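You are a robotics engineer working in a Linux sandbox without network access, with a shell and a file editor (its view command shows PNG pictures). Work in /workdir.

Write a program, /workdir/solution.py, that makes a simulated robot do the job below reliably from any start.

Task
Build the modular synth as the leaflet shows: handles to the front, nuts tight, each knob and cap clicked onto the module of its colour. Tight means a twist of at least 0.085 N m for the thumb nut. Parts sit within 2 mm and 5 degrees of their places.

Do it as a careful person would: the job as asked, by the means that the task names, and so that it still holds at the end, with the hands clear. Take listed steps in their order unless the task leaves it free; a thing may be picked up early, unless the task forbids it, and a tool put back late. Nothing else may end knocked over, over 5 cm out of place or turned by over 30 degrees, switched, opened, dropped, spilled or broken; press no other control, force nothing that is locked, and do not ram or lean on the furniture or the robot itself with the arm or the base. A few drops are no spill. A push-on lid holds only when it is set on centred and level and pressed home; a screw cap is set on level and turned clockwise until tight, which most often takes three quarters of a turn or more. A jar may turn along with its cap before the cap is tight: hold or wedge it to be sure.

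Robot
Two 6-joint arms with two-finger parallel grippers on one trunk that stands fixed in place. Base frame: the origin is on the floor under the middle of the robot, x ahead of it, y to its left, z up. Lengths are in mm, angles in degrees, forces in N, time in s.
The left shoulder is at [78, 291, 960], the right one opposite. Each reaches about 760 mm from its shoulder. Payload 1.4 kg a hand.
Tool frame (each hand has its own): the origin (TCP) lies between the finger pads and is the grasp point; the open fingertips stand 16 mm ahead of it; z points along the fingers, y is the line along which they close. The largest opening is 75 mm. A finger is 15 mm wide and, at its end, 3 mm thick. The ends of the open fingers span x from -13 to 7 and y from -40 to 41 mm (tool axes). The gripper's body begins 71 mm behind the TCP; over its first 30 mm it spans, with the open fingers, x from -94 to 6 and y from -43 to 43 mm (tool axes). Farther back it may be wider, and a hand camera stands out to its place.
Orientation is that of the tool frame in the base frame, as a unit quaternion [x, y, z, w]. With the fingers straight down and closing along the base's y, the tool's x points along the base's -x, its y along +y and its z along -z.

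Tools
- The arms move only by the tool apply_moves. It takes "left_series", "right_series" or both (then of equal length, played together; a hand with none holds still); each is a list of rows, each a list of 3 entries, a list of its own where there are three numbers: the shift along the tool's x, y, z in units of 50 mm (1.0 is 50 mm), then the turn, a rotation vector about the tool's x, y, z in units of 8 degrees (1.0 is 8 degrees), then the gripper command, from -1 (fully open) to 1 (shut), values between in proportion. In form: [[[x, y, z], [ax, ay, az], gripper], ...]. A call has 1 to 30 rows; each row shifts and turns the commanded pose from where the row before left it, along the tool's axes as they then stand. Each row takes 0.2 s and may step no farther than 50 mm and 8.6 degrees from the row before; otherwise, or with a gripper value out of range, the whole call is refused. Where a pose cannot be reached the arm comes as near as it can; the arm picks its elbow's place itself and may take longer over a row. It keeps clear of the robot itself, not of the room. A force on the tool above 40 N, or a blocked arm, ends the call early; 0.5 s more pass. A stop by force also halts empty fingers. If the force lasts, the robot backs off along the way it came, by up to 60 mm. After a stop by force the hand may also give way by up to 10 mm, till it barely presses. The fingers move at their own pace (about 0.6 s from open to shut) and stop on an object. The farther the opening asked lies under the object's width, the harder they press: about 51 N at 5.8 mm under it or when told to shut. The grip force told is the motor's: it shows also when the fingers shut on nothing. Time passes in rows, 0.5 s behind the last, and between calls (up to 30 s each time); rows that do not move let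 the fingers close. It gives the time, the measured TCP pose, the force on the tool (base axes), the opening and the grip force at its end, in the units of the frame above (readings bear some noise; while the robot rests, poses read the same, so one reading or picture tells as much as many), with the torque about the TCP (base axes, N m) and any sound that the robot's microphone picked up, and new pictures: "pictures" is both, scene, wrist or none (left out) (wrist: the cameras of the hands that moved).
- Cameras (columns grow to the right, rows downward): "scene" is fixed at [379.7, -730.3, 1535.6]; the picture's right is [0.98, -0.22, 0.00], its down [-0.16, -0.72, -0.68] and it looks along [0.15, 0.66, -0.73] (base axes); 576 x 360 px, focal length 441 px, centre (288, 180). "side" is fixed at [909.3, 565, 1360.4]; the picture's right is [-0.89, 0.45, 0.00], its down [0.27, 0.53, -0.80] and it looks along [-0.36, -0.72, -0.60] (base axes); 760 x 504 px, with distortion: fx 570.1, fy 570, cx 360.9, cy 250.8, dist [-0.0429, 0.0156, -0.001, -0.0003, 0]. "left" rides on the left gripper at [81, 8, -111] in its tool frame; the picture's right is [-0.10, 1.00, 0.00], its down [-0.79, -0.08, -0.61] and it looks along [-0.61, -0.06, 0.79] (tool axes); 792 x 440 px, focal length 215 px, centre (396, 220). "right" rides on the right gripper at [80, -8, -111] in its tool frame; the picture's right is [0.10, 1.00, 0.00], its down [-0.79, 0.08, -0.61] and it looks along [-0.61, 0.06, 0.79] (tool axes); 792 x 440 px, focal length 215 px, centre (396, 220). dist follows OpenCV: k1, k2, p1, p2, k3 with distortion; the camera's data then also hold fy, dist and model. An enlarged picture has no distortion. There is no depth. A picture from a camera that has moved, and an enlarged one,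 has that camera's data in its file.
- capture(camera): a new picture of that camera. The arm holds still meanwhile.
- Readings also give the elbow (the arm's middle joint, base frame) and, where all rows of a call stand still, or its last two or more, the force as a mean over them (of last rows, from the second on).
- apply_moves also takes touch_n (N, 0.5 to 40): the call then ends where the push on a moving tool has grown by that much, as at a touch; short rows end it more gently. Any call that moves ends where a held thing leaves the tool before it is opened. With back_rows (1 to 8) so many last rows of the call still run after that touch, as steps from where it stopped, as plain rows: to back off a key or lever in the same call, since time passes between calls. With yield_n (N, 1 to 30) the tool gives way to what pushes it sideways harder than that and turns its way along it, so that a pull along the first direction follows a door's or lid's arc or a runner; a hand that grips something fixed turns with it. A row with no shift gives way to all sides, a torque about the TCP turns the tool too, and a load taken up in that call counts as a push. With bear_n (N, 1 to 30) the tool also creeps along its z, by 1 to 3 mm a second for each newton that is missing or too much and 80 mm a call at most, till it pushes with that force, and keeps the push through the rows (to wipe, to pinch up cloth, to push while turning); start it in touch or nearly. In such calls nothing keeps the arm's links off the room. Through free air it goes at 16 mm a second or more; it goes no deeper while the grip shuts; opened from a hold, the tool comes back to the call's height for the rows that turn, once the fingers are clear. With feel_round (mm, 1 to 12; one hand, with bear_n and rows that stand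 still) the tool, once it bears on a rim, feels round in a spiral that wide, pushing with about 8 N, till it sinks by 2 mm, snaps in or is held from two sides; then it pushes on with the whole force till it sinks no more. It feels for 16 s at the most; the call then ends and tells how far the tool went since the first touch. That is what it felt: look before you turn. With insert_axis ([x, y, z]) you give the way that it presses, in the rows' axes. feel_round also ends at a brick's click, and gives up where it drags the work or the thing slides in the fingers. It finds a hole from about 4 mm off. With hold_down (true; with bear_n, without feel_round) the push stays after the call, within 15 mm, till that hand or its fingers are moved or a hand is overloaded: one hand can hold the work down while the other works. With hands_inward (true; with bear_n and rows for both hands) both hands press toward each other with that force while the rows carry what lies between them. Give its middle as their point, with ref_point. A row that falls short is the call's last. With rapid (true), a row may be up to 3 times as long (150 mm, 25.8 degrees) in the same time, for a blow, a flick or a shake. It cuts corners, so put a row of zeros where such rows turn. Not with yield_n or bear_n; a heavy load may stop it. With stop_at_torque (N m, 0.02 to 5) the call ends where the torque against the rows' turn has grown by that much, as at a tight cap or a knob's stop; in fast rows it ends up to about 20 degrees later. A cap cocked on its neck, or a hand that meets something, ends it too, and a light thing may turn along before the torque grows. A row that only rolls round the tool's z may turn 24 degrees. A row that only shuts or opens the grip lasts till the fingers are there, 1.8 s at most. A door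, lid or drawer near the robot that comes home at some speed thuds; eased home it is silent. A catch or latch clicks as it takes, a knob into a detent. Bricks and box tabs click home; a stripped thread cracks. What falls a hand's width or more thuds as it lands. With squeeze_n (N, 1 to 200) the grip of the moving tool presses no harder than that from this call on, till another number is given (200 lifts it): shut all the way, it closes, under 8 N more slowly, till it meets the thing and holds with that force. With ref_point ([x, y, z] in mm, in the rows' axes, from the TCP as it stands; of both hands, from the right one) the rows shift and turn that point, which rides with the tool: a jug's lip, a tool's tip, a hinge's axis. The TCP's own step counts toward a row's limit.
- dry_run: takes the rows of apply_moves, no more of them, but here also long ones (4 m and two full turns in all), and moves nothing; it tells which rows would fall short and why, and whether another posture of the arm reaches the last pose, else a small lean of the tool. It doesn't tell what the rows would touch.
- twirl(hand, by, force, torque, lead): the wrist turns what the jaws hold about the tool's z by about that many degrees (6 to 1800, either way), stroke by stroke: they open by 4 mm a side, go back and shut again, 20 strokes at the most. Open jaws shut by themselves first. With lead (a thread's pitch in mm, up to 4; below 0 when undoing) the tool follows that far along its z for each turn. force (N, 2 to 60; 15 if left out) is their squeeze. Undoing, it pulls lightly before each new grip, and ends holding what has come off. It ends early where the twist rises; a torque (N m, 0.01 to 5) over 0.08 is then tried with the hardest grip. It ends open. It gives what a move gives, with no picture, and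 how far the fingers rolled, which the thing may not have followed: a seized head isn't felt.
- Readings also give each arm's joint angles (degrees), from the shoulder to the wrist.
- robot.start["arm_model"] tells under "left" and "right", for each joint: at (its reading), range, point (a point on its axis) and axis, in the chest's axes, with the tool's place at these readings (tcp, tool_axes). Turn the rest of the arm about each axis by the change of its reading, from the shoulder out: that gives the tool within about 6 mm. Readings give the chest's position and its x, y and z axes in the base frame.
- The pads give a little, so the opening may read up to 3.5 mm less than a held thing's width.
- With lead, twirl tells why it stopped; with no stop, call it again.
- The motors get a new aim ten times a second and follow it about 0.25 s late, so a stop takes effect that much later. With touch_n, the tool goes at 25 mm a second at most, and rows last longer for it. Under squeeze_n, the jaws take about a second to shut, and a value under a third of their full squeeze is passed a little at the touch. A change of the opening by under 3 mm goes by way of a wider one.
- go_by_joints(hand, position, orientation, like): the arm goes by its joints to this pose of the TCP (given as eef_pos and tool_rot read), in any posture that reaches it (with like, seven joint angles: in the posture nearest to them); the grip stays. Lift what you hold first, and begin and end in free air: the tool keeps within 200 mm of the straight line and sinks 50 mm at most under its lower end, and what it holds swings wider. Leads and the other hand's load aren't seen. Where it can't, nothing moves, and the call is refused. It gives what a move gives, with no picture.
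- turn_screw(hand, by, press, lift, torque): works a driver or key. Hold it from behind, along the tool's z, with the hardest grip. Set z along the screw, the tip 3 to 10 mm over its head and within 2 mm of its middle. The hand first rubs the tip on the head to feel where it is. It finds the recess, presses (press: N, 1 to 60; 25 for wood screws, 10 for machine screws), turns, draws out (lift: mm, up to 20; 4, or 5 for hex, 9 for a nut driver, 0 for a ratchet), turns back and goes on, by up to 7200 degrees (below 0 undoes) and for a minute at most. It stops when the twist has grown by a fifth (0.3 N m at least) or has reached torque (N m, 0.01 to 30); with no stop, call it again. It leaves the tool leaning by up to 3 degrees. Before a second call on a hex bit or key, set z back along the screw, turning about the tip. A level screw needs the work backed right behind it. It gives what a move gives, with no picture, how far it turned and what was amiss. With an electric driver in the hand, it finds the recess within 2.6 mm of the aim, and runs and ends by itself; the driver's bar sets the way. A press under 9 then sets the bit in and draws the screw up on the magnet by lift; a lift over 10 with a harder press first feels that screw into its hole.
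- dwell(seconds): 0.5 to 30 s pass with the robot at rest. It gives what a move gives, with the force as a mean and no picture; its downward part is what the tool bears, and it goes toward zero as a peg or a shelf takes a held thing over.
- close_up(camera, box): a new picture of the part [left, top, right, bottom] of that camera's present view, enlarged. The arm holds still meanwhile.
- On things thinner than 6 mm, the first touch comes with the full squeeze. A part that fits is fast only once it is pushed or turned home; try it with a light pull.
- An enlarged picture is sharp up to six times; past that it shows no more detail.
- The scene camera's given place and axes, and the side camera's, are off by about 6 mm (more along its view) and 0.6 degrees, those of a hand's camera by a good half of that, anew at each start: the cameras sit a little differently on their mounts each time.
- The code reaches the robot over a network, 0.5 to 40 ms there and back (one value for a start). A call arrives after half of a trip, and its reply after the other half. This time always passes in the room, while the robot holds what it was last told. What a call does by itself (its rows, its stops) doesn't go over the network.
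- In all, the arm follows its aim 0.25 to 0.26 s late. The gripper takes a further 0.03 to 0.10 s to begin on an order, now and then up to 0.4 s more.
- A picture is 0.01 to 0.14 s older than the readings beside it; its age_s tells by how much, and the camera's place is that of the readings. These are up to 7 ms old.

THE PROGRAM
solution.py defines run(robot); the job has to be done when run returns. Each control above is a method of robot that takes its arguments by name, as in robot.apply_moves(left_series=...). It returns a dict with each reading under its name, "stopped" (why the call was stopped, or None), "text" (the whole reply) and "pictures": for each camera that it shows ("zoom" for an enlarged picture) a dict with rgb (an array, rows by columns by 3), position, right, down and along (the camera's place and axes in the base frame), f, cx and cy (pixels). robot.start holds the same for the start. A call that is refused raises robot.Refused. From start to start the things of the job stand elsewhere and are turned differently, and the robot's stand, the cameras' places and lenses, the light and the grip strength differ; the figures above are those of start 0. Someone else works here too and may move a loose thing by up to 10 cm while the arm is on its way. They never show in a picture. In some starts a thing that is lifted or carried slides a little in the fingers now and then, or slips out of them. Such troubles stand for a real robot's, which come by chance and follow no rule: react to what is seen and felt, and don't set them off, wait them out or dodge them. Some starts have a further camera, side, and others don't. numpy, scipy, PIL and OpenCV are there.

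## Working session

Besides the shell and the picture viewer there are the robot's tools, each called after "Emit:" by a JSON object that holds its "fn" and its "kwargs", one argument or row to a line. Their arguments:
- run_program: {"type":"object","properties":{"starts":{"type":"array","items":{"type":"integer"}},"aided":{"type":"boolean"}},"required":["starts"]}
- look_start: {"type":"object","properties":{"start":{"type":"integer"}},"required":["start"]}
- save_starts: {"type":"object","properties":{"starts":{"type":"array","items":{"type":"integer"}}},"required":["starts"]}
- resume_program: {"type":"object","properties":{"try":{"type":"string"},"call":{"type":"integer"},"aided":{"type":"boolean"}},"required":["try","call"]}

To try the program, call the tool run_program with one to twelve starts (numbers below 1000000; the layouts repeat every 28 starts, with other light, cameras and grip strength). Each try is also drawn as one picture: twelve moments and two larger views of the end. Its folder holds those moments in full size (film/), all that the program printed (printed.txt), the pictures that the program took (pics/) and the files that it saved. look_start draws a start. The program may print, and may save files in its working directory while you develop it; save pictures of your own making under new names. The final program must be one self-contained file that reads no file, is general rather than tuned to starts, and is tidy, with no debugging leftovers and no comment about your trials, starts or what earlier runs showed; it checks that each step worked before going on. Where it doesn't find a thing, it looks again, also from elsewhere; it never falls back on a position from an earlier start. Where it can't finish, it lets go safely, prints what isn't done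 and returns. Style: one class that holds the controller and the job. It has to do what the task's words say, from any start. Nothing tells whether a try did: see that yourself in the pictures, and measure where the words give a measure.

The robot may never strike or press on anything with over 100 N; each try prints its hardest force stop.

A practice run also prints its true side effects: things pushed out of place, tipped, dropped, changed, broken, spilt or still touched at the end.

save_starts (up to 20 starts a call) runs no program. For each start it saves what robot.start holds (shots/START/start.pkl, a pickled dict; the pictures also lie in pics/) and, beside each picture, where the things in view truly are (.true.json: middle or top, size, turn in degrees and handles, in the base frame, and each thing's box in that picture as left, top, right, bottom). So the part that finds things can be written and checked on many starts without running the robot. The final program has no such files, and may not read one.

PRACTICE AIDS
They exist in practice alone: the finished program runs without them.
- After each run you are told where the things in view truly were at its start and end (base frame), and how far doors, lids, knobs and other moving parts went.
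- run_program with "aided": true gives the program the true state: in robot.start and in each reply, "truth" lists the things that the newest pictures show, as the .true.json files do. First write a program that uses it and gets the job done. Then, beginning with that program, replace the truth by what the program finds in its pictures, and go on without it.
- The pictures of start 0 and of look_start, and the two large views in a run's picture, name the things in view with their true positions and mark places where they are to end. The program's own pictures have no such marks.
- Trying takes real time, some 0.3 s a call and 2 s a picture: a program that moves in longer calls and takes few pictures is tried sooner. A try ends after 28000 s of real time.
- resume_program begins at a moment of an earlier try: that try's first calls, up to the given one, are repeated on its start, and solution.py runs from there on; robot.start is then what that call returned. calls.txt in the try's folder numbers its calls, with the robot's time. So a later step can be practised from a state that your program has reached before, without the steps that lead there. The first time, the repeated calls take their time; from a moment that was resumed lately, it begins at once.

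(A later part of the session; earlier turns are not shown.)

```bash
cd /workdir && ./final.sh && awk 'length>120' solution.py; cat src/a_head.py src/b_shapes.py src/c_models.py
```

```text
            other.kind.small and norm((self.seen_from(arm, other) - fit.pose)[:3, 3]) < 12 for other in self.loose(thing))
"""Builds the modular synth: power board, four modules, thumb nuts, knobs and slider caps.

The arms' readings are too rough for the fits, so each grasp and each fit is steered by the
hand camera, which measures the part and its place by matching their outlines to a model.
Lengths are in mm and angles in degrees; a pose is a 4 x 4 matrix.
"""
from functools import cache
from itertools import compress, product
from types import SimpleNamespace as Record

import cv2
import numpy as np
from numpy.linalg import inv, norm
from scipy.spatial import ConvexHull
from scipy.spatial.transform import Rotation

# ---------------------------------------------------------------- poses

UP = np.array([0.0, 0.0, 1.0])


def rot(vector):
    return Rotation.from_rotvec(vector, degrees=True).as_matrix()


def turn_of(pose):
    return Rotation.from_matrix(pose[..., :3, :3]).as_rotvec(degrees=True)


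def frame(place=(0, 0, 0), axes=np.eye(3)):
    pose = np.eye(4)
    pose[:3, :3], pose[:3, 3] = axes, place
    return pose


def level(x=0.0, y=0.0, z=0.0, yaw=0.0):
    return frame((x, y, z), rot((0, 0, yaw)))


def up(pose, height):
    return level(z=height) @ pose


def yaw_of(pose):
    return np.degrees(np.arctan2(pose[1, 0] - pose[0, 1], pose[0, 0] + pose[1, 1]))


def wrap(angle, period=360):
    return (angle + period / 2) % period - period / 2


def carry(pose, points):
    """Points of a pose's frame in the outer frame, for one pose or many."""
    return np.asarray(points, float) @ pose[..., :3, :3].swapaxes(-1, -2) + pose[..., None, :3, 3]


def nudged(pose, step):
    """The pose shifted by step[:3] and turned about its own origin by step[3:], in outer axes."""
    return frame(pose[:3, 3] + step[:3], rot(step[3:]) @ pose[:3, :3])


def gap(goal, pose):
    """The step that nudges pose to goal."""
    return np.r_[goal[:3, 3] - pose[:3, 3], turn_of(goal[:3, :3] @ pose[:3, :3].T)]


def between(start, end, pace, turn):
    """Evenly spaced poses from just after start up to end."""
    step = gap(end, start)
    count = int(max(norm(step[:3]) / pace, norm(step[3:]) / turn)) + 1
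    return [nudged(start, step * (k + 1) / count) for k in range(count)]


def both(axes):
    """Takes both halves of a nudge from the given axes to the outer ones."""
    return np.kron(np.eye(2), axes)


def turning(points, axes, place):
    """The nudges at a place by one degree about each of the axes through the points, as columns."""
    return np.vstack([np.radians(np.cross(axes, place - points)).T, axes.T])


# ---------------------------------------------------------------- shapes

def convex(corners, paint=None, sharp=False):
    """A solid. Its paint says how its outline shows, if at all; a sharp one also shows the edges within its outline."""
    return Record(corners=np.array(corners, float), paint=paint, sharp=sharp)


def prism(rim, z0, z1, paint=None, sharp=False):
    return convex([(x, y, z) for x, y in rim for z in (z0, z1)], paint, sharp)


def box(x0, x1, y0, y1, z0, z1, paint=None):
    return prism(list(product((x0, x1), (y0, y1))), z0, z1, paint)


def ring(x, y, radius, sides=32):
    angles = np.arange(sides) * 2 * np.pi / sides
    return np.c_[x + radius * np.cos(angles), y + radius * np.sin(angles)]


def drum(x, y, radius, z0, z1, paint=None, sharp=False):
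    return prism(ring(x, y, radius, 32 if radius > 4 else 16), z0, z1, paint, sharp)


def lathed(x, y, profile, paint=None, sides=32):
    return convex(np.vstack([np.c_[ring(x, y, r, sides), np.full(sides, z)] for r, z in profile]), paint)


def rounded_box(x0, x1, y0, y1, z0, z1, radius, paint=None):
    ends = np.sort([[x0, x1], [y0, y1], [z0, z1]])
    core = np.array(list(product(*(ends + [radius, -radius]))))
    ways = np.array([way for way in product((-1, 0, 1), repeat=3) if any(way)])
    return convex((core[:, None] + radius * ways / norm(ways, axis=1)[:, None]).reshape(-1, 3), paint)


def moved(solids, pose):
    return [convex(carry(pose, solid.corners), solid.paint, solid.sharp) for solid in solids]


def cloud_of(solids, spacing):
    """Points spread over solids: along their edges, and twice as far apart across their faces."""
    points = []
    for solid in solids:
        for a, b, c in solid.corners[ConvexHull(solid.corners).simplices]:
            points += [np.linspace(start, end, int(norm(end - start) / spacing) + 2)
                       for start, end in ((a, b), (b, c), (c, a))]
            points.append([(a + b + c) / 3])
    points = np.vstack(points)
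    return points[np.unique(np.rint(points / spacing), axis=0, return_index=True)[1]]


def shape_of(solids, spacing=1.2):
    """Points along all edges of the solids, each with its edge's way and its two faces' normals."""
    rows, bodies = [], []
    for index, solid in enumerate(solids):
        hull = ConvexHull(solid.corners)
        if hull.volume > 0.1 * hull.area:
            middle = solid.corners.mean(0)
            bodies.append((np.unique(hull.equations.round(5), axis=0), middle,
                           norm(solid.corners - middle, axis=1).max()))
        if solid.paint is None:
            continue
        normals = hull.equations[:, :3]
        for face, corner in product(range(len(normals)), range(3)):
            other = hull.neighbors[face, corner]
            if other > face and normals[face] @ normals[other] < 0.9999:
                a, b = solid.corners[np.delete(hull.simplices[face], corner)]
                count = max(1, round(norm(b - a) / spacing))
                rows += [np.r_[a + (b - a) * (k + 0.5) / count, (b - a) / count,
                               normals[face], normals[other], index] for k in range(count)]
    rows = np.reshape(rows, (-1, 13))
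    for index, solid in enumerate(solids):
        planes = ConvexHull(solid.corners).equations
        alike = [k for k, other in enumerate(solids) if other.paint == solid.paint and k != index]
        seams = np.isin(rows[:, 12], alike) & ((rows[:, :3] @ planes[:, :3].T + planes[:, 3]).max(1) < 0.005)
        rows = rows[~seams]
    owner = rows[:, 12].astype(int)
    sharp = np.array([solid.sharp for solid in solids])[owner] & ((rows[:, 6:9] * rows[:, 9:12]).sum(1) < 0.5)
    corners = np.vstack([solid.corners for solid in solids])
    return Record(solids=solids, bodies=bodies, corners=corners[ConvexHull(corners).vertices],
                  size=norm(corners[:, :2], axis=1).max(), points=rows[:, :3], steps=rows[:, 3:6],
                  faces=rows[:, 6:12].reshape(-1, 2, 3), sharp=sharp,
                  paints=np.array([str(solid.paint) for solid in solids])[owner])


def joined(parts):
    """One shape made of several, each given with its pose."""
    whole = Record(bodies=[(planes @ inv(pose), carry(pose, [middle])[0], radius)
                           for shape, pose in parts for planes, middle, radius in shape.bodies])
    whole.points, whole.steps, whole.faces, whole.sharp, whole.paints = map(np.concatenate, zip(*(
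        (carry(pose, shape.points), shape.steps @ pose[:3, :3].T, shape.faces @ pose[:3, :3].T,
         shape.sharp, shape.paints) for shape, pose in parts)))
    return whole


def hidden(shape, eye, points, margin=0.0):
    """Which points a shape hides from the eye, all in the shape's frame."""
    rays = eye - points
    lengths = norm(rays, axis=1)
    rays = rays / lengths[:, None]
    result = np.zeros(len(points), bool)
    for planes, middle, radius in shape.bodies:
        offsets = middle - points
        aside = (offsets ** 2).sum(1) - (offsets * rays).sum(1) ** 2
        near = np.flatnonzero(~result & (aside < (radius + abs(margin)) ** 2))
        if len(near):
            heights = points[near] @ planes[:, :3].T + planes[:, 3] - margin
            slopes = rays[near] @ planes[:, :3].T + 1e-12
            enter = np.where(slopes < 0, -heights / slopes, 0.0).max(1)
            leave = np.where(slopes > 0, -heights / slopes, np.inf).min(1)
            result[near] = np.minimum(leave, lengths[near]) > np.maximum(enter, 0) + 0.05
    return result


# ---------------------------------------------------------------- the kit
# A thing's frame lies in the middle of its underside, with x to the synth's rear and y to its left.

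RAIL_TOP, SYNTH_TOP, PANEL_TOP, PANEL = 52.0, 74.0, 26.6, 2.1
SLOTS = dict(red=76.3, blue=25.43, yellow=-25.43, white=-76.3)
KNOB_COLOURS = ("red", "blue", "yellow")
SHAFTS, LEVERS = ((26, 0), (-12, 0)), ((24, 11), (-8, -11))
LETTERING = np.array([(-72.5, y, z) for y in np.arange(37, 89, 0.7) for z in range(24, 33)])


def case_solids():
    solids = [box(-70, 70, -102.25, 102.25, 6.88, 6.9, "blue"), box(-70, 70, -104, 104, 4, 6.3),
              box(-72, -71.98, -104, 104, 3.8, 51.95, "any")]
    for s, stud in ((-1, 5.95), (1, 9.15)):
        profile = [(1.8, RAIL_TOP + 0.2), (1.8, RAIL_TOP + stud - 1), (1, RAIL_TOP + stud)]
        solids += [box(s * 55.3, s * 68, -102.2, 102.2, RAIL_TOP, RAIL_TOP + 0.02, "light"),
                   box(s * 55.7, s * 68, -103, 103, 44, 51.6), box(s * 68, s * 71.5, -103, 103, 4, 51.3),
                   rounded_box(-74.2, 74.2, s * 102.3, s * 114.3, 0.2, 54.35, 2, "any"),
                   drum(0, s * 80.2, 4.92, 10.8, 10.82, "any"), drum(0, s * 80.2, 2, 11, 17.4)]
        solids += [lathed(s * 61.25, y, profile, "any", 16) for y in SLOTS.values()]
    return solids


def board_solids():
    solids = [box(-20, 20, -90, 90, 0.6, 1.6, "green"), box(-14, 14, -11, 11, 1.6, 13.6)]
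    for s in (-1, 1):
        solids += [drum(0, s * 80, 2.8, 1.6, 1.62, "any")]
        solids += [box(-4.4, 4.4, s * y, s * (y + 23.7), 2, 8.9, "dark") for y in (18.15, 46.1)]
    return solids + [box(-13.9, 13.9, y - 0.9, y + 0.9, 14.4, 14.42, "light") for y in range(-10, 11, 5)]


def module_solids(colour):
    solids = [prism(list(product((-66.23, 66.23), (-24.9, 24.9))), -1.53, 0, colour, sharp=True),
              box(-51, 51, -22, 22, -PANEL_TOP, -2), rounded_box(-52.9, -41.1, -6.95, 6.95, 0.2, 20.05, 1.2, "any")]
    for s in (-1, 1):
        solids += [drum(s * 61.25, 0, 2.66, 0, 0.02, "any"), drum(-35.95, s * 15.96, 3.94, 0, 2.18, "any", sharp=True),
                   drum(-35.95, s * 15.96, 1.65, 2.16, 2.18, "dark")]
    if colour in KNOB_COLOURS:
        solids += [lathed(x, y, [(2.97, 2.1), (2.97, 12), (2.1, 13)], "any") for x, y in SHAFTS]
    else:
        for x, y in LEVERS:
            solids += [box(-19.93, 35.8, y - 0.93, y + 0.93, 0.42, 0.44, "dark"),
                       rounded_box(x - 4.93, x + 4.93, y - 2.9, y + 2.9, 0, 2, 0.4, "dark"),
                       box(x - 2.35, x + 2.35, y - 0.75, y + 0.75, 2.1, 10.8, "any")]
    return moved(solids, level(z=PANEL_TOP))


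def knob_solids(colour):
    return [lathed(0, 0, [(9.58, 0), (9.55, 15), (9.3, 15.6), (8.6, 15.95)], colour),
            drum(0, 0, 6.46, 16.13, 16.15, "any")]


def nut_solids():
    return [drum(0, 0, 7.58, 3.1, 14, "any", sharp=True), drum(0, 0, 2.27, 14.03, 14.05, "any"), drum(0, 0, 4.8, 0, 3)]


def cap_solids():
    return [rounded_box(-9.97, 9.97, -6.53, 6.53, 0, 13.7, 1.25, "any"),
            box(-0.69, 0.69, -5.5, 5.5, 13.76, 13.78, "dark")]


def tool_at(place, heading=0.0, lean=0.0):
    """A tool pose with the fingers down, leaning so that they point out along the heading."""
    return frame(place, rot((0, 0, heading)) @ rot((0, 180 - lean, 0)))


PAD = np.array([1.0, 0.0, 8.0])  # where the fingertips hold a thing, in the tool's frame


def kind_of(solids, tint, face, holds, symmetry=1, entry=0.0, leans=range(-8, 49, 4)):
    """A kind of thing.

    Seen from above it has a face (length, breadth, height) of a tint. A hold is (place, heading, width).
    It looks the same at so many turns as its symmetry says, and meets its seat at the entry height.
    """
    shape = shape_of(solids, 1.2 if face[0] > 30 else 0.5)
    low, high = shape.corners.min(0), shape.corners.max(0)
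    grips = [Record(pose=tool_at(place, heading, lean) @ frame(-PAD), width=width)
             for place, heading, width in holds for lean in leans]
    return Record(shape=shape, tint=tint, face=face, small=face[0] < 30, round=symmetry > 2, grips=grips, entry=entry,
                  cloud=np.array(list(product(*(np.linspace(a, b, int(2 + (b - a) / 15)) for a, b in zip(low, high))))),
                  spins=np.array([level(yaw=-360 * k / symmetry) for k in range(symmetry)]), axis=UP, righting=None)


def standing(solids, axes):
    """The pose in which solids, turned to these axes, stand over the origin, and their extent there."""
    corners = np.vstack([solid.corners for solid in solids]) @ axes.T
    return frame(np.ptp(corners, axis=0) * [-0.5, -0.5, 0] - corners.min(0), axes), np.ptp(corners, axis=0)


def tipped(kind, underside):
    """The kinds for a small part that lies on a side or on its top; a turn about y takes its axis towards upright."""
    solids, kinds = [*kind.shape.solids, *underside], []
    for pitch, yaw, symmetry in ((-180, 90, len(kind.spins)), (-90, 90, 1), (-90, 0, 1))[:3 - kind.round]:
        pose, extent = standing(solids, rot((0, pitch, 0)) @ rot((0, 0, yaw)))
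        holds = [((0, 0, 11), heading, extent[0 if heading % 180 else 1]) for heading in range(0, 360 // symmetry, 90)]
        lying = kind_of(moved(solids, pose), kind.tint, extent, holds, symmetry, leans=range(-36, 45, 8))
        lying.axis, lying.righting = pose[:3, 2], standing(lying.shape.solids, rot((0, 78, 0)))[0]
        kinds.append(lying)
    return kinds


CASE_HOLDS = [hold for s, end in product((-1, 1), repeat=2) for hold in (
    ((31 * end, 108.7 * s, 45), 90 + 90 * end, 12), ((63.4 * s, 48 * end, 45), -90 * end, 17))]
HANDLE_HOLDS = [((-47, 0, PANEL_TOP + 13), 90 * k, 12 if k % 2 else 14) for k in range(4)]
PANEL_HOLD = ((50, 0, PANEL_TOP - 2), 180, 50)  # a last resort, to fetch a module whose handle is out of reach
KINDS = {
    "board": kind_of(board_solids(), "green", (40, 180, 2), [((0, 0, 12), 90, 28)], 2, 6.6),
    **{f"{colour} module": kind_of(module_solids(colour), colour, (132, 50, PANEL_TOP), [*HANDLE_HOLDS, PANEL_HOLD],
                                   1, 9.4, leans=range(-8, 57, 4)) for colour in SLOTS},
    "case": kind_of(case_solids(), "dark", (110, 205, RAIL_TOP), CASE_HOLDS),
    **{f"{colour} knob": kind_of(knob_solids(colour), colour, (19, 19, 16), [((0, 0, 11.5), 0, 19)], 24, 10.5)
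       for colour in KNOB_COLOURS},
    "cap": kind_of(cap_solids(), "white", (20, 13, 14), [((0, 0, 11), 0, 13), ((0, 0, 11), 90, 20)], 2, 8.8),
    "nut": kind_of(nut_solids(), "metal", (15, 15, 14), [((0, 0, 11.5), 0, 15)], 24, 7.3),
}
TIPPED = {
    **{f"{colour} knob": tipped(KINDS[f"{colour} knob"], [drum(0, 0, 4.1, -0.04, -0.02, "any")])
       for colour in KNOB_COLOURS},
    "cap": tipped(KINDS["cap"], [box(-3.3, 3.3, -1.7, 1.7, -0.04, -0.02, "dark")]),
    "nut": tipped(KINDS["nut"], [drum(0, 0, 4.95, 0, 3.05, "any", sharp=True), drum(0, 0, 2.8, -0.04, -0.02, "any")]),
}

# The leaflet's steps: the kind of part, what it goes on, and its seat there.
LEAFLET = [
    ("board", "case", level(z=11)),
    *((f"{colour} module", "case", level(0, y, RAIL_TOP + PANEL - PANEL_TOP)) for colour, y in SLOTS.items()),
    *(("nut", "case", level(61.25, SLOTS[colour], RAIL_TOP + PANEL)) for colour in ("red", "white", "blue", "yellow")),
    *((f"{colour} knob", f"{colour} module", level(x, y, PANEL_TOP + 2)) for colour in KNOB_COLOURS for x, y in SHAFTS),
    *(("cap", "white module", level(x, y, PANEL_TOP + 2)) for x, y in LEVERS),
]
```

```bash
cd /workdir && cat src/i_plan.py src/j_hands.py
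```

```text
    # ------------------------------------------------------------ planning

    def heights_of(self, things):
        """The heights of the table, of some things on it and of the robot's trunk."""
        heights = TRUNK + np.float32(self.table.local[2, 3])
        solids = [solid for thing in things for solid in moved(thing.shape.solids, self.where(thing))]
        for solid in sorted(solids, key=lambda solid: solid.corners[:, 2].max()):
            fill(heights, solid.corners, solid.corners[:, 2].max())
        return heights

    def terrain(self, but=None):
        return self.heights_of(thing for thing in self.kit if thing.parent and thing is not but)

    def as_high_as_synth(self, cells):
        return np.float32(self.table.local[2, 3] + SYNTH_TOP * cells)

    def strain(self, arm, tools):
        """How badly tool poses suit fine work: for a leaning hand, a stretched arm, or an earlier setback there."""
        strain = ((np.degrees(np.arccos(np.clip(-tools[..., 2, 2], -1, 1))) - 11) / 12) ** 2
        for height in (45, 0):
            angles = self.angles_for(arm, up(tools.reshape(-1, 4, 4), height)).reshape(*strain.shape, 6)
            strain = np.where(((angles > LOWEST_JOINTS + 2) & (angles < HIGHEST_JOINTS - 2)).all(-1), strain, np.inf)
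        for apart in (tools - pose for pose in self.setbacks):
            strain += 5 * (norm(apart[..., :2, 3], axis=-1) < 20) * (norm(apart[..., :3, :3], axis=(-2, -1)) < 0.5)
        return strain + (np.maximum(60 - angles[..., 2], 0) / 9) ** 2 + (angles[..., 5] / 130) ** 2

    def crowding(self, tools, strain, width, terrain):
        """Adds to the strain of tool poses for what the open hand comes close to."""
        cloud, reached = hand_cloud(round(width + SPARE)), np.isfinite(strain)
        tips, body = cloud[cloud[:, 2] > -50], cloud[cloud[:, 2] <= -50]
        roomy = grown(np.maximum(terrain, self.clutter), 8)
        close = np.minimum(headroom(roomy, tools[reached], tips), headroom(roomy, tools[reached], body) - 12)
        costs = strain.copy()
        costs[reached] += np.where(headroom(terrain, tools[reached], cloud) < -1.5, np.inf, np.clip(-close / 5, 0, 12))
        return costs

    def grip_costs(self, thing, poses, care, terrain=None):
        """The cost of holding a thing at poses, by pose, spin of the thing, arm and grip."""
        tools = poses[:, None, None] @ thing.kind.spins[:, None] @ np.array([grip.pose for grip in thing.kind.grips])
        widths = np.array([grip.width for grip in thing.kind.grips])
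        costs = [care * self.strain(arm, tools) + REGRIP * (widths == PANEL_HOLD[2]) for arm in self.arms]
        if terrain is not None:
            for cost, width in product(costs, set(widths)):
                alike = widths == width
                cost[..., alike] = self.crowding(tools[:, :, alike], cost[..., alike], width, terrain)
        return np.stack(costs, 2)

    def free_rests(self, thing, taken):
        """Poses at which a thing could stand on the bare table, clear of the cells that are taken."""
        free = self.bare & ~grown(~self.top, 12) & ~taken
        room = CELL * cv2.distanceTransform(free.astype(np.uint8), cv2.DIST_L2, 5)
        places = GRID[::6, ::6][((room > 18) & (GRID[..., 0] < 650) & (abs(GRID[..., 1]) < 420))[::6, ::6]]
        turns = [level(yaw=yaw) for yaw in range(0, 360 // len(thing.kind.spins), 15)]
        rests = np.tile(turns, (len(places), 1, 1))
        rests[:, :3, 3] = np.repeat(places, len(turns), 0) + self.table.local[:3, 3]
        rests = rests[chart_at(room, carry(rests, thing.kind.cloud[thing.kind.cloud[:, 2] < 1])).min(1) > 10]
        return self.chance.permutation(rests)[:40000 // len(thing.kind.grips) // len(thing.kind.spins)]

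    def righting_rests(self, thing):
        """Poses from which a tipped part, when let go, settles a quarter turn nearer to upright."""
        rests = self.free_rests(thing, grown(self.covered(but=thing), 15))[:, None] @ thing.kind.spins
        return self.chance.permutation(rests.reshape(-1, 4, 4))[:200] @ thing.kind.righting

    def plan(self, thing, seat, regrip=REGRIP, direct=True):
        """The next leg of the cheapest way to a seat: its cost, arm and grip, and a rest if it ends on the table.

        For a part that has tipped over, the way ends where it is given a quarter turn towards upright.
        """
        terrain = self.terrain(but=thing)
        taking = self.grip_costs(thing, self.where(thing)[None], 0.3, terrain)[0]
        goals = seat[None] if thing.kind.righting is None else self.righting_rests(thing)
        care = 1.0 if thing.kind.round or thing.kind.righting is not None else 1.4
        fitting = self.grip_costs(thing, goals, care, terrain if direct else None).min((0, 1), initial=np.inf)
        costs, rests = (taking + fitting + (0 if direct else np.inf))[None], [None]
        if costs.min() > regrip + 1:
            poses = self.free_rests(thing, self.lane | self.covered(but=thing))
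            terrain = np.maximum(terrain, self.as_high_as_synth(self.lane))
            detours = sum(norm((poses - end)[:, :2, 3], axis=1) for end in (self.where(thing), seat)) / 1000
            resting, onward = self.grip_costs(thing, poses, 0.3, terrain).min(1) + detours[:, None, None], fitting
            for _ in range(3):
                by_rest = resting + regrip + (resting + onward).min((1, 2), keepdims=True)
                onward = np.minimum(fitting, by_rest.min(0, initial=np.inf))
            costs, rests = np.concatenate([costs, taking + by_rest[:, None]]), [None, *poses]
        rest, spin, arm, grip = np.unravel_index(costs.argmin(), costs.shape)
        grip = thing.kind.grips[grip]
        return Record(cost=costs.min(), thing=thing, arm=self.arms[arm], rest=rests[rest],
                      grip=Record(pose=thing.kind.spins[spin] @ grip.pose, width=grip.width))

    def best_of(self, arm, poses):
        """Of poses for the held thing, in any of its spins, the one that suits the arm best, if any does."""
        poses = (poses[:, None] @ arm.held.kind.spins).reshape(-1, 4, 4)
        tools = poses @ inv(arm.held.local)
        costs = self.crowding(up(tools, 3), self.strain(arm, tools), self.width(arm) - 8, self.terrain(but=arm.held))
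        insist(np.isfinite(costs).any(), f"the {arm.held.name} can't be brought to its place as it is held")
        return poses[costs.argmin()]

    def lane_to(self, place):
        corners = np.vstack([carry(pose, self.case.shape.corners) for pose in (self.where(self.case), place)])
        return grown(footprint(corners), 8) | grown(footprint(carry(place, self.case.shape.corners)), 22)

    def stands_in(self, thing, cells):
        return cells[footprint(carry(self.where(thing), thing.shape.corners))].any()

    def barred(self, thing, place=None):
        """Whether the synth keeps the hands from a thing, as it stands or once it is built at a place."""
        if place is None:
            terrain = self.heights_of(part for part in self.known(thing) if self.footing(part) is self.case)
        else:
            terrain = self.as_high_as_synth(grown(footprint(carry(place, self.case.shape.corners)), 18))
        return np.isinf(self.grip_costs(thing, self.where(thing)[None], 0.3, terrain)).all()

    def seat_in_case(self, step):
        return step.seat if step.host is self.case else self.step_for(step.host).seat @ step.seat

    def step_for(self, thing):
        return next(step for step in self.steps if step.name == thing.name)

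    def work_places(self):
        """The case's place and those that it may be slid to, with the cost of doing the remaining steps there."""
        now = self.where(self.case)
        places = np.array([frame((x, y, now[2, 3]), now[:3, :3])
                           for x in range(390, 600, 8) for y in range(-200, 201, 20)])
        footing = ~grown(~self.top, 8) & ~without_specks(self.top & ~self.bare, 10)
        places = np.array([now, *places[chart_at(footing, carry(places, self.case.kind.cloud)).all(1)]])
        costs = np.zeros(len(places))
        for step in self.steps:
            if not step.done:
                fitting = self.grip_costs(self.named(step.name)[0], places @ self.seat_in_case(step), 1.0).min((1, 3))
                costs += np.minimum(fitting, fitting.min(1, keepdims=True) + REGRIP).mean(1).clip(0, 100)
        return places, costs

    def plan_case(self):
        """Where the case is best worked on, how to slide it there, and which parts it would run into or bar."""
        places, costs = self.work_places()
        parts = sorted(self.loose(), key=lambda part: -part.shape.size)
        stuck = np.array([self.barred(part) for part in parts])
        clearing = np.where(stuck, 100, [REGRIP * (1 if part.kind.small else 2) for part in parts])
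        taking = self.grip_costs(self.case, places[:1], 0.3, self.terrain(but=self.case))[0, 0]
        best = Record(cost=costs[0] - REGRIP + clearing @ stuck, place=places[0], arm=None)
        for index in 1 + np.argsort(costs[1:])[:200 if stuck.any() else 40]:
            place, lane = places[index], self.lane_to(places[index])
            sliding = costs[index] + taking + self.grip_costs(self.case, place[None], 0.3)[0, 0]
            in_way = [self.stands_in(part, lane) for part in parts]
            if sliding.min() + clearing @ in_way < best.cost:
                in_way = [hit or self.barred(part, place) for part, hit in zip(parts, in_way)]
            if (cost := sliding.min() + clearing @ in_way) < best.cost:
                arm, grip = np.unravel_index(sliding.argmin(), sliding.shape)
                best = Record(cost=cost, place=place, arm=self.arms[arm], grip=self.case.kind.grips[grip],
                              in_way=list(compress(parts, in_way)))
        return best

    def plan_strokes(self, nut):
        """The arm and the run of grips, each one spin further clockwise, with which to turn a nut."""
        costs = self.grip_costs(nut, self.where(nut)[None], 1.0, self.terrain(but=nut))[0]
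        worst = np.maximum.accumulate([np.roll(costs, -k, 0) for k in range(11)])[2:]
        worst += 40 / np.arange(2, 11).reshape(-1, 1, 1, 1)
        insist(np.isfinite(worst).any(), "no hand can turn the nut where it is")
        length, first, arm, grip = np.unravel_index(worst.argmin(), worst.shape)
        return self.arms[arm], np.roll(nut.kind.spins, -first, 0)[:length + 3] @ nut.kind.grips[grip].pose

    # ------------------------------------------------------------ handling

    def hover(self, arm, thing, tool, height, within):
        """Steers by sight to a height over a tool pose that is given in a thing's frame."""
        for count in range(10):
            self.move(arm, [up(self.where(thing) @ tool, height)], pace=6, lead=0.7 if count else 1)
            insist(self.push(arm) < 3 * TOUCH, f"something is in the way to the {thing.name}")
            self.track(arm, thing)
            miss = gap(up(self.where(thing) @ tool, height), self.where(arm.tool))
            if max(norm(miss[:2]) / within, abs(miss[2]) / (2.2 + 0.08 * height)) < np.clip(count / 2.5, 1, 2):
                return
        raise RuntimeError(f"the hand doesn't get to the {thing.name}")

    def lower(self, arm, goal, height):
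        """Steps down from a height over a goal till something bears the tool; tells the height that it got to."""
        while True:
            self.move(arm, [up(goal, height)], pace=2, rest=0)
            reached = self.where(arm.tool)[2, 3] - goal[2, 3]
            if self.push(arm) > TOUCH + 2 * (reached > 1.5) or height < -7:
                return reached
            height -= 1.5 if self.push(arm) > TOUCH - 1 else 3

    def press(self, arm, force):
        self.send(arm, np.linspace(arm.aim, arm.angles + force * lead_to_press(arm.angles), 4)[1:], rest=1)

    def ease_off(self, arm):
        self.send(arm, [arm.angles])

    def straddle(self, arm, thing, grip):
        """Brings the open fingers round a thing."""
        arm.opening = grip.width + SPARE
        self.travel(arm, up(self.where(thing) @ grip.pose, 42))
        self.loosen(self.footing(thing), 1.5 * SLIDE)
        self.track(arm, thing)
        self.hover(arm, thing, grip.pose, 17, within=2.5)
        self.hover(arm, thing, grip.pose, 1, within=1.8)

    def grasp(self, arm, thing, grip):
        self.straddle(arm, thing, grip)
        self.jaws(arm, 0)
        insist(-4 < self.width(arm) - grip.width < 3, f"the fingers didn't close on the {thing.name}")
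        self.hand_over(thing, arm.tool, [0.7, 2, 0.7, 1, 1, 2])

    def lift(self, arm, height):
        """Lifts the held thing; one that turns out to be fast on the synth is left there."""
        thing, start = arm.held, self.where(arm.tool)
        self.rise(arm, height)
        if self.push(arm) < -2 * TOUCH:
            self.move(arm, [start], pace=3)
            self.hand_over(thing, self.case, LOOSE)
            self.let_go(arm)
            self.find_on_host(arm, thing)
            raise RuntimeError(f"the {thing.name} is fast")

    def pick(self, plan):
        self.grasp(plan.arm, plan.thing, plan.grip)
        plan.arm.held = plan.thing
        self.lift(plan.arm, 14)
        self.track(plan.arm, plan.thing)

    def let_go(self, arm, height=28):
        """Opens the hand and lifts it clear."""
        self.ease_off(arm)
        arm.held = None
        self.jaws(arm, self.width(arm) + 7)
        self.rise(arm, height - 10, pace=4)
        arm.opening = min(arm.opening + 20, 75)
        self.rise(arm, 10)

    def leave_on_table(self, arm, thing):
        pose = self.where(thing)
        thing.axis = pose[:3, :3] @ thing.kind.axis
        self.attach(thing, self.table, level(*pose[:2, 3], 0, yaw_of(pose)), [2, 2, 0.2, 0.1, 0.1, 2])
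        self.let_go(arm)

    def set_down(self, arm, rests):
        """Stands the held thing on the table, at the best of some rests."""
        thing = arm.held
        rest = self.best_of(arm, rests)
        self.travel(arm, up(rest @ inv(thing.local), 25))
        height = 4 if self.follow(arm, thing) else 20
        self.move(arm, [up(rest @ inv(thing.local), height + 4)], pace=6, rest=0)
        if self.lower(arm, rest @ inv(thing.local), height - 3) > height + 3:
            self.bare &= ~grown(footprint(carry(rest, thing.shape.corners)), 10)
            raise RuntimeError(f"something lies where the {thing.name} was to be set down")
        self.leave_on_table(arm, thing)

    def shift(self, plan):
        self.pick(plan)
        self.set_down(plan.arm, plan.rest[None])
        self.track(plan.arm, plan.thing)

    def stand_up(self, plan):
        """Gives a part that has tipped over a quarter turn towards upright, and looks how it has settled."""
        self.pick(plan)
        self.set_down(plan.arm, self.righting_rests(plan.thing))
        self.lose(plan.thing)
        self.survey(least=1, near=self.where(plan.thing)[:3, 3])

    def spare(self, name):
        return [part for part in self.named(name)
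                if self.placed(part) and all(part is not step.part for step in self.steps)]

    def fetch(self, step):
        """Gets a part for a step into a hand that can fit it, by way of the table if need be; tells the arm."""
        for count in range(9):
            parts, seat = self.spare(step.name), self.where(step.host) @ step.seat
            parts = [part for part in parts if part.parent.kind] or parts  # one lying on the synth may be in the way
            insist(parts, f"no {step.name} is found")
            plan = min((self.plan(part, seat, REGRIP * 1.5 ** count) for part in parts), key=lambda plan: plan.cost)
            if np.isinf(plan.cost):
                self.lose(plan.thing)
                raise RuntimeError(f"no hand can bring the {step.name} from where it was seen to its seat")
            if plan.rest is not None:
                self.shift(plan)
            elif plan.thing.kind.righting is not None:
                self.stand_up(plan)
            else:
                self.pick(plan)
                return plan.arm
        raise RuntimeError(f"no good grip on the {step.name} is found")

    def misfit(self, part, step):
        """How far a part is beside its seat, and how far above it, at its worst end."""
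        pose = inv(self.where(step.host) @ step.seat) @ self.where(part)
        pose = min(pose @ part.kind.spins, key=lambda pose: abs(yaw_of(pose)))
        ends = np.outer([-0.45, 0.45], np.diag(part.kind.face)[np.argmax(part.kind.face)]) * (not part.kind.round)
        offsets = carry(pose, ends) - ends
        return np.array([norm(offsets[:, :2], axis=1).max(), offsets[:, 2].max()])

    def on_seat(self, part, step):
        """Whether a part has gone onto its pins, stud or shaft, though perhaps not all the way."""
        beside, above = self.misfit(part, step)
        if part.kind.small:
            return beside < 4.5 and above < (5.7 if part.parent.name == "tool" else 7.5)
        return beside < 2.2 and above < 4.3

    def insert(self, arm, step):
        """Lowers the held part onto its seat. Where it lands on a rim, it is lifted and aimed anew."""
        part, host, entry = arm.held, step.host, arm.held.kind.entry
        seat = inv(self.where(host)) @ self.best_of(arm, (self.where(host) @ step.seat)[None])
        self.travel(arm, up(self.where(host) @ seat @ inv(part.local), 32 if part.kind.small else 48))
        self.loosen(self.case, SLIDE)
        self.track(arm, host, part)
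        self.review_modules(arm, last=host)
        bias = np.zeros(3)
        for count in range(8):
            if not part.kind.small and not count:
                self.hover(arm, host, seat @ inv(part.local), entry + 24, within=2.5)
            self.hover(arm, host, seat @ inv(part.local), entry + 5, within=1.0)
            self.track(arm, part)
            goal = frame(bias) @ self.where(host) @ seat @ inv(part.local)
            self.lower(arm, goal, entry - 1)
            if host is not self.case:
                self.ease_off(arm)  # a snap would go unheard while pictures are taken
            if not self.snapped():
                self.track(arm, host, part)
            if self.snapped() or self.on_seat(part, step):
                step.part, arm.held = part, None
                return self.attach(part, host, seat, SEATED) if self.snapped() else self.hand_over(part, host, LOOSE)
            miss = gap(self.where(part), self.where(host) @ seat)[:2]
            bias[:2] = np.clip(0.7 * bias[:2] - 0.5 * miss + self.chance.normal(0, 0.08 * count, 2), -2, 2)
            self.lift(arm, 8)
            self.move(arm, [up(goal, entry + 14)], pace=3)
            self.loosen(arm.joints, np.full(6, 0.1 * count))
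            self.track(arm, host, part)
        raise RuntimeError(f"the {part.name} doesn't go onto its seat")

    def snapped(self):
        return self.heard.rfind("snap") > self.heard.rfind("pop")

    def start_thread(self, arm, nut):
        """Turns a nut that has just been set on its stud as far as the arm can follow."""
        place = self.where(nut)
        tools = up(place, -1.5) @ nut.kind.spins[1:9] @ inv(place) @ self.where(arm.tool)
        costs = self.crowding(tools, self.strain(arm, tools), 7, self.terrain(but=nut))
        count = np.cumprod(costs < 25).sum()
        if count:
            self.move(arm, tools[:count], pace=10)

    def stroke(self, arm, tools):
        """Spins a nut through tool poses, or till it resists; tells the twist that it took to run freely, if it did."""
        arm.opening = 0
        self.move(arm, tools[1:], pace=10, wait=1, squeeze_n=28, rapid=True, stop_at_torque=1.5 * TIGHT)
        friction = None if self.reading["stopped"] else self.twist(arm)
        self.wind_back(arm, tools)
        return friction

    def last_stroke(self, arm, tools, twist, squeeze):
        """Turns a nut in small steps till it bears a twist, and lets go under that load; tells whether it bore it.

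        A stop by torque won't do for this: the hand then springs back, and may take the nut along.
        """
        self.jaws(arm, 0, squeeze)
        for tool in [tool for start, end in zip(tools, tools[1:]) for tool in between(start, end, 10, 3.1)]:
            self.move(arm, [tool], pace=10, rest=0)
            if borne := self.twist(arm) > twist:
                break
        self.jaws(arm, 26)
        self.wind_back(arm, tools)
        return borne

    def wind_back(self, arm, tools):
        reached = norm(turn_of(inv(self.where(arm.tool)) @ tools[1:]), axis=1).argmin()
        arm.opening = 26
        self.move(arm, tools[reached::-1], pace=10, rest=0, wait=1, squeeze_n=200, rapid=True)

    def tighten(self, step):
        """Turns a nut, stroke by stroke, till it is down and bears well over the twist asked for; tells the arm."""
        nut = step.part
        arm, grips = self.plan_strokes(nut)
        self.straddle(arm, nut, Record(pose=grips[0], width=nut.kind.face[0]))
        self.inspect(arm, step)
        frictions, squeeze = [0.1], 36
        for _ in range(11 * len(nut.kind.spins) // (len(grips) - 1)):
            friction = self.stroke(arm, self.where(nut) @ grips)
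            self.loosen(nut, [0, 0, 0.5, 0, 0, 0])
            self.track(arm, nut)
            if friction is not None and friction < np.median(frictions) + TIGHT:
                frictions.append(friction)
                continue
            self.hover(arm, nut, grips[0], 0, within=1.8)
            if self.last_stroke(arm, self.where(nut) @ grips, np.median(frictions) + 2 * TIGHT, squeeze):
                return arm
            squeeze += 4
            self.track(arm, nut)
        raise RuntimeError("the nut doesn't get tight")
```

```bash
cd /workdir && cat src/k_job.py src/h_survey.py
```

```text
    # ------------------------------------------------------------ the steps

    def get_ready(self):
        for arm in self.arms:
            for lookout in LOOKOUTS:
                self.travel(arm, self.station(arm, *lookout))
                if self.find_fingers(arm):
                    break
        self.survey(least=4)

    def stow(self, thing, place):
        """Moves a thing out of the lane, to where it will be handy once the case stands at its place."""
        seat = min((place @ self.seat_in_case(step) for step in self.steps if step.name == thing.name),
                   key=lambda seat: norm(seat[:3, 3] - self.where(thing)[:3, 3]))
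        plan = self.plan(thing, seat, direct=False)
        insist(np.isfinite(plan.cost), f"there is no room for the {thing.name}")
        self.shift(plan)

    def place_case(self):
        """Slides the case to where the hands can work on it, after clearing its way."""
        insist(self.placed(self.case), "the case is not found")
        plan, self.bench = self.plan_case(), self.where(self.case)
        if plan.arm:
            self.lane = self.lane_to(plan.place)
            for thing in plan.in_way:
                self.stow(thing, plan.place)
            self.survey(least=4)
            insist(not any(self.stands_in(thing, ~grown(~self.lane, 6)) for thing in self.loose()),
                   "something has come into the way of the case")
            self.grasp(plan.arm, self.case, plan.grip)
            self.track(plan.arm, self.case)
            way = (plan.place - self.where(self.case))[:2, 3]
            way *= 1 + 20 / norm(way)  # the wrist gives way by so much
            self.move(plan.arm, [level(*way, 0.5) @ self.where(plan.arm.tool)], pace=6)
            self.follow(plan.arm, self.case)
            self.leave_on_table(plan.arm, self.case)
            self.lane = TRUNK < 0
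            self.track(plan.arm, self.case)
            self.bench = self.where(self.case)

    def mount(self, step):
        """Puts a part on its seat, makes it fast there and checks that it sits right."""
        if (not self.placed(self.case) or norm(gap(self.where(self.case), self.bench)[:3]) > 35
                or any(map(self.barred, self.spare(step.name)))):
            self.place_case()
        for part in self.spare(step.name):
            if not step.part and part.kind.righting is None and self.on_seat(part, step):
                step.part = part
                self.hand_over(part, step.host, 3 * LOOSE)
        self.heard, holder = "", None
        if not step.part:
            holder = self.fetch(step)
            self.insert(holder, step)
        if step.host is not self.case:
            self.click_on(holder, step)
        elif step.name == "nut":
            self.screw_down(holder, step)
        else:
            self.settle(holder, step)
        step.done = True

    def click_on(self, arm, step):
        """Presses a knob or a cap, harder and harder, till it snaps home."""
        if not arm:
            arm = self.take_again(step.part)
            self.press(arm, -18)  # it can only snap if it isn't home yet
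        for force in (10, 14, 19, 25, 31):
            if not self.snapped():
                self.press(arm, force)
        self.let_go(arm)
        if not self.snapped():
            self.inspect(arm, step)
            raise RuntimeError(f"the {step.name} hasn't clicked")

    def screw_down(self, arm, step):
        if arm:
            self.start_thread(arm, step.part)
            self.let_go(arm)
        arm = self.tighten(step)
        self.let_go(arm)
        insist(self.inspect(arm, step) < 2, "the nut is not down")

    def settle(self, arm, step):
        """Sees to it that a large part lies flat on its seat; one that rests on its neighbour's edge is slid off it."""
        part = step.part
        for _ in range(3):
            if not arm:
                arm = self.take_again(part)
                downhill = self.where(step.host)[:3, :2] @ part.local[:2, 2]
                self.rise(arm, 1.5)
                self.lower(arm, frame(2.5 * downhill / max(norm(downhill), FLAT)) @ self.where(arm.tool), 0)
            self.let_go(arm)
            above, arm = self.inspect(arm, step), None
            if above < 2 and norm(part.local[:2, 2]) < FLAT:
                home = level(*part.local[:2, 3], step.seat[2, 3], yaw_of(part.local))
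                return self.attach(part, step.host, home, SEATED)
        if above > 2.8:
            self.unseat(part)
            raise RuntimeError(f"the {step.name} is not home")

    def take_again(self, part):
        """Grips a part that is on its seat; tells the arm."""
        plan = self.plan(part, self.where(part), regrip=np.inf)
        insist(np.isfinite(plan.cost), f"no hand reaches the {part.name}")
        self.straddle(plan.arm, part, plan.grip)
        self.jaws(plan.arm, 0)
        return plan.arm

    def inspect(self, arm, step):
        """Looks whether a step's part is on its seat, twice as the arm may still creep; tells how high it sits."""
        part = step.part
        for _ in range(2):
            if part.parent and self.find_on_host(arm, part) and self.on_seat(part, step):
                return self.misfit(part, step)[1]
        self.unseat(part)
        raise RuntimeError(f"the {part.name} is not on its seat")

    def empty_hands(self):
        for arm in self.arms:
            if arm.held and self.width(arm) > 5:
                self.lift(arm, 15)
                self.set_down(arm, self.free_rests(arm.held, self.covered(but=arm.held)))
            elif self.case.parent is arm.tool:
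                self.leave_on_table(arm, self.case)
            elif not arm.parked:
                if arm.held:
                    arm.held.parent = None
                self.let_go(arm)

    def recover(self):
        self.lane = TRUNK < 0
        busy = min(self.arms, key=lambda arm: arm.parked)
        self.setbacks.append(self.where(busy.tool))
        self.loosen(busy.base, [2, 2, 2, 0.1, 0.1, 0.1])
        self.loosen(busy.joints, np.full(6, 0.3))
        self.empty_hands()
        self.survey(least=1, near=self.setbacks[-1][:3, 3])

    def attempt(self, action, *arguments):
        """Does a step; after a setback it takes stock and tries again. Tells whether the step is done."""
        for count in range(7):
            try:
                if count:
                    self.recover()
                action(*arguments)
                return True
            except Exception as trouble:
                print(f"Setback: {trouble}.")
        return False

    def withdraw(self):
        self.empty_hands()
        for arm in self.arms:
            self.park(arm)

    def build(self):
        if self.attempt(self.get_ready):
            self.attempt(self.place_case)
            all(step.done or self.attempt(self.mount, step) for step in self.steps)
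        self.attempt(self.withdraw)
        left = [step.name for step in self.steps if not step.done]
        print("Not done: " + ", ".join(left) if left else "The synth is built.")
    # ------------------------------------------------------------ finding the things

    def survey(self, least=0, near=None):
        """Looks from one lookout after another till all things are found, and charts the free room."""
        tour = [(arm, self.station(arm, *lookout)) for first in range(0, len(LOOKOUTS), 2)
                for arm in self.arms[::-1 if first % 4 == 0 else 1] for lookout in LOOKOUTS[first:first + 2]]
        if near is not None:
            tour.sort(key=lambda stop: norm(stop[1][:3, 3] - near))
        for count, (arm, station) in enumerate(tour):
            if count >= least and len(self.known()) == len(self.kit) and self.best_look_at_wall:
                break
            arm.opening = 3
            self.travel(arm, station)
            self.look_around(arm, thorough=near is not None or count >= 6)
        self.chart_room()

    def look_around(self, arm, thorough):
        """Checks the things in view and seeks the missing ones; if thorough, also as they may lie after a fall."""
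        view = self.wide_view(arm)
        for thing in sorted(self.known(), key=lambda thing: norm(self.seen_from(arm, thing)[:3, 3])):
            if thing.parent is self.table and self.in_sight(arm, thing) and not self.follow(arm, thing):
                self.lose(thing)
        for thing in self.kit[::-1]:
            if not thing.kind.small and self.missing(thing):
                found = any(self.recognise_large(arm, thing, pose) for pose in self.likely_poses(arm, view, thing, 0))
                if thorough and not found and thing is not self.case:
                    any(self.recognise_askew(arm, thing, pose)
                        for height in (15, 45) for pose in self.likely_poses(arm, view, thing, height))
        if self.placed(self.case) and not self.mounted(self.case):
            self.read_lettering(arm)

        for layer, height in enumerate(LAYERS):
            shades, seen = self.from_above(arm, view, height)
            self.seen_free[layer] |= seen & tinted(shades, "wood")
            if not height:
                self.wood_votes += seen * np.where(tinted(shades, "wood"), 1, -1)
        for spot in self.spots_on_table(arm, view) + (self.spots_on_synth(arm, view) if thorough else []):
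            self.recognise_small(arm, spot, view.wood, thorough)

    def wide_view(self, arm):
        """A whole picture, with the part that the hand leaves open and the colour of the table's wood."""
        view = view_of(self.robot.capture(camera=arm.hand)["pictures"][arm.hand])
        rays = np.dstack([(np.dstack(np.meshgrid(*map(np.arange, view.size))) - view.centre) / view.f,
                          np.ones(view.size[::-1])])
        view.open = unblocked(400 * rays.reshape(-1, 3), self.hand_blockers(arm, 2)).reshape(rays.shape[:2])
        view.wood = 0.0
        shades, seen = self.from_above(arm, view, 0)
        red, green, blue = np.moveaxis(shades, -1, 0)
        brown = (red > green + 0.1) & (green > blue + 0.1)
        view.wood = np.median(shades[seen & brown & (abs(GRID[..., 0] - 520) < 110)], 0)
        return view

    def spots_on_table(self, arm, view):
        shades, seen = self.from_above(arm, view, 9)
        halo = disc(30) - np.pad(disc(22), 4)
        on_wood = cv2.filter2D((seen & tinted(shades, "wood")).astype(np.float32), -1, halo / halo.sum()) > 0.45
        return spots_in(shades, seen & on_wood & self.around_camera(arm, 330) & ~grown(self.covered(), 4))

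    def spots_on_synth(self, arm, view):
        """The seat of the step at hand, and what else stands out on the panels."""
        shades, seen = self.from_above(arm, view, RAIL_TOP + PANEL + 9)
        high = self.heights_of(self.known()) > self.table.local[2, 3] + RAIL_TOP
        panels = seen & high & self.around_camera(arm, 200)
        seats = [(self.where(step.host) @ step.seat)[:3, 3] * [1, 1, 0] for step in self.steps if not step.done][:1]
        return [spot + (RAIL_TOP + PANEL + 2) * UP
                for spot in seats + spots_in(shades, panels) if chart_at(panels, spot)]

    def around_camera(self, arm, radius):
        return norm(GRID[..., :2] - self.where(arm.camera)[:2, 3], axis=2) < radius

    def from_above(self, arm, view, height):
        """The shades in which a view shows the cells at a height, and which cells it shows."""
        points = carry(inv(self.where(arm.camera)) @ up(self.where(self.table), height), GRID)
        places = pixels(view, points)
        seen = in_view(view, points) & (sample(view.open.astype(np.float32), places) > 0.99)
        return np.log(sample(view.rgb, places).astype(np.float32) + 12) - view.wood, seen

    def in_sight(self, arm, thing):
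        points = carry(self.seen_from(arm, thing), thing.kind.cloud)
        if thing.kind.small:
            shown = in_view(arm.lens, points, 10) & unblocked(points, self.blockers(arm, [thing]))
            return shown.all() and norm(points.mean(0)) < 380
        shown = in_view(arm.lens, points) & unblocked(points, self.hand_blockers(arm, 2))
        return shown.mean() > 0.7 and norm(points.mean(0)) < 560

    def covered(self, but=None):
        return self.heights_of(self.known(but)) > self.table.local[2, 3] + 1.2

    def likely_poses(self, arm, view, thing, height):
        """Where patches of colour suggest that a thing stands, by its own face or those of the large parts on it."""
        for marker, local in [(part, part.local) for part in self.mounted(thing)[:3][::-1]] + [(thing, np.eye(4))]:
            shades, seen = self.from_above(arm, view, height + local[2, 3] + marker.kind.face[2])
            for pose in patches_in(np.where(seen, tinted(shades, marker.kind.tint), 0.4), *marker.kind.face[:2]):
                turn = 180 * (abs(wrap(yaw_of(pose) - yaw_of(thing.local @ local))) > 90)
                yield pose @ level(z=height, yaw=turn) @ inv(level(*local[:2, 3], 0, yaw_of(local)))

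    def recognise_large(self, arm, thing, pose):
        """Checks a close-up for the thing at about this pose, and for a module either way round."""
        fits, before = [], (thing.parent, thing.local)
        for turn in (0, 180) if "module" in thing.name else (0,):
            self.attach(thing, self.table, pose @ level(yaw=turn), ANYWHERE)
            if self.in_sight(arm, thing):
                fits.append((thing.local, self.match(arm, thing, most=(thing.shape.size / 5, 4))))
        fits.sort(key=lambda pair: -pair[1].share)
        shares = [fit.share for _, fit in fits] + [0]
        if fits and fits[0][1].good and shares[0] > shares[1] + 0.08:
            self.attach(thing, self.table, fits[0][0], ANYWHERE)
            self.believe(arm, thing, fits[0][1])
        else:
            self.attach(thing, *before, np.zeros(6))
        return self.placed(thing)

    def recognise_askew(self, arm, thing, pose):
        """Checks a close-up for a large part that lies on other things, near a pose but at any tilt."""
        before = thing.parent, thing.local
        self.attach(thing, self.table, pose, np.full(6, 30))
        if self.in_sight(arm, thing):
            guess, _, spread = self.expect(arm, thing)
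            view, blockers = self.close_up(arm, carry(guess, thing.shape.corners), 35), self.blockers(arm, [thing])
            found = locate_askew(view, thing.shape, guess, inv(spread), blockers[:3], blockers)
            self.attach(thing, self.table, inv(self.seen_from(arm, self.table)) @ found, np.full(6, 2.5))
            fit = self.match(arm, thing)
            if fit.good and fit.share > 0.7 and fit.seen > 200:
                self.attach(thing, self.table, inv(self.seen_from(arm, self.table)) @ fit.pose, np.full(6, 8))
                self.believe(arm, thing, fit)
                return True
        self.attach(thing, *before, np.zeros(6))
        return False

    def read_lettering(self, arm):
        """Turns the case's frame round if need be: of its two long walls only the front one bears lettering."""
        for turn in (0, 180):
            wall = self.seen_from(arm, self.case) @ level(yaw=turn)
            points = carry(wall, LETTERING)
            sharpness = arm.lens.f * wall[:3, 0] @ points[0] / norm(points[0]) ** 2
            shown = in_view(arm.lens, points) & unblocked(points, self.blockers(arm, [self.case]))
            if sharpness > max(0.12, self.best_look_at_wall) and shown.all():
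                self.best_look_at_wall = sharpness
                view = self.close_up(arm, points, 4)
                dark, bright = np.percentile(sample(view.smooth, pixels(view, points)[None]).mean(-1), [15, 90])
                if (bright + 12 > 1.5 * (dark + 12)) != (turn == 0):
                    self.attach(self.case, self.table, self.case.local @ level(yaw=180), [2, 2, 0.2, 0.1, 0.1, 1])
                    self.measure(arm, self.case)
                return

    def recognise_small(self, arm, spot, wood, thorough):
        """Checks a close-up of a spot for each small part that is still missing; if thorough, in any posture."""
        missing = {thing.name: thing for thing in self.kit if thing.kind.small and self.missing(thing)}
        ground = self.seen_from(arm, self.table) @ frame(spot)
        others = [(thing.shape, self.seen_from(arm, thing), 3 * thing.kind.small) for thing in self.known()]
        if not missing or not unblocked(carry(ground, [(13 if spot[2] else 9) * UP]), others).all():
            return
        view = self.close_up(arm, carry(ground, [9 * UP]), 25)
        if thorough and not in_view(view, carry(ground, KINDS["cap"].shape.corners)).all():
            return
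        shades = np.log(view.smooth + 12)
        around = sample(shades, pixels(view, carry(ground, np.c_[ring(0, 0, 32, 90), np.zeros(90)]))[None])
        shades -= wood if spot[2] else np.median(around, 1)
        fits = []
        for thing in missing.values():
            kinds = [kind for kind in [KINDS[thing.name], *TIPPED[thing.name] * thorough]
                     if tint_share(view, shades, kind, ground) > 0.15]
            for kind, yaw in [(kind, yaw) for kind in kinds for yaw in range(0, 360 // len(kind.spins), 90)]:
                self.suppose(thing, kind, level(*spot, yaw))
                fit = self.match(arm, thing, [view], most=(9, 0 if kind.round else 45))
                fit.thing, fit.kind, fit.axis = thing, kind, (self.where(arm.camera) @ fit.pose)[:3, :3] @ kind.axis
                if (fit.good and fit.share > (0.84 if spot[2] else 0.72)
                        and tint_share(view, shades, kind, fit.pose) > 0.45
                        and unblocked(carry(fit.pose, top_rim(kind)), others).mean() > 0.6):
                    fits.append(fit)
            thing.parent = None
        if fits:
            best = max(fits, key=lambda fit: fit.share + 0.06 * fit.axis @ fit.thing.axis)  # likeliest as it was left
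            pose = inv(self.seen_from(arm, self.table)) @ best.pose
            self.suppose(best.thing, best.kind, level(*pose[:2, 3], spot[2], yaw_of(pose)))
            self.believe(arm, best.thing, best)

    def suppose(self, thing, kind, pose):
        """Takes a small part to lie in a posture somewhere near a pose, on the table or higher up on the synth."""
        thing.kind, thing.shape = kind, kind.shape
        self.attach(thing, self.table, pose, ANYWHERE)
        if pose[2, 3]:
            self.hand_over(thing, self.case, ANYWHERE + 2 * LOOSE)

    def chart_room(self):
        """Charts the table's top, its bare part, and how high what else stands on it may be."""
        self.top = behind_edge(np.sign(self.wood_votes))
        self.seen_free[0] |= grown(self.covered(), 8)
        self.bare = self.top & ~without_specks(~self.seen_free[0], 2)
        heights = np.append(LAYERS, 220)[np.cumprod(~self.seen_free, 0).sum(0)] * ~self.bare * ~grown(~self.top, 6)
        self.clutter = (self.table.local[2, 3] + without_specks(heights, 4)).astype(np.float32)
```

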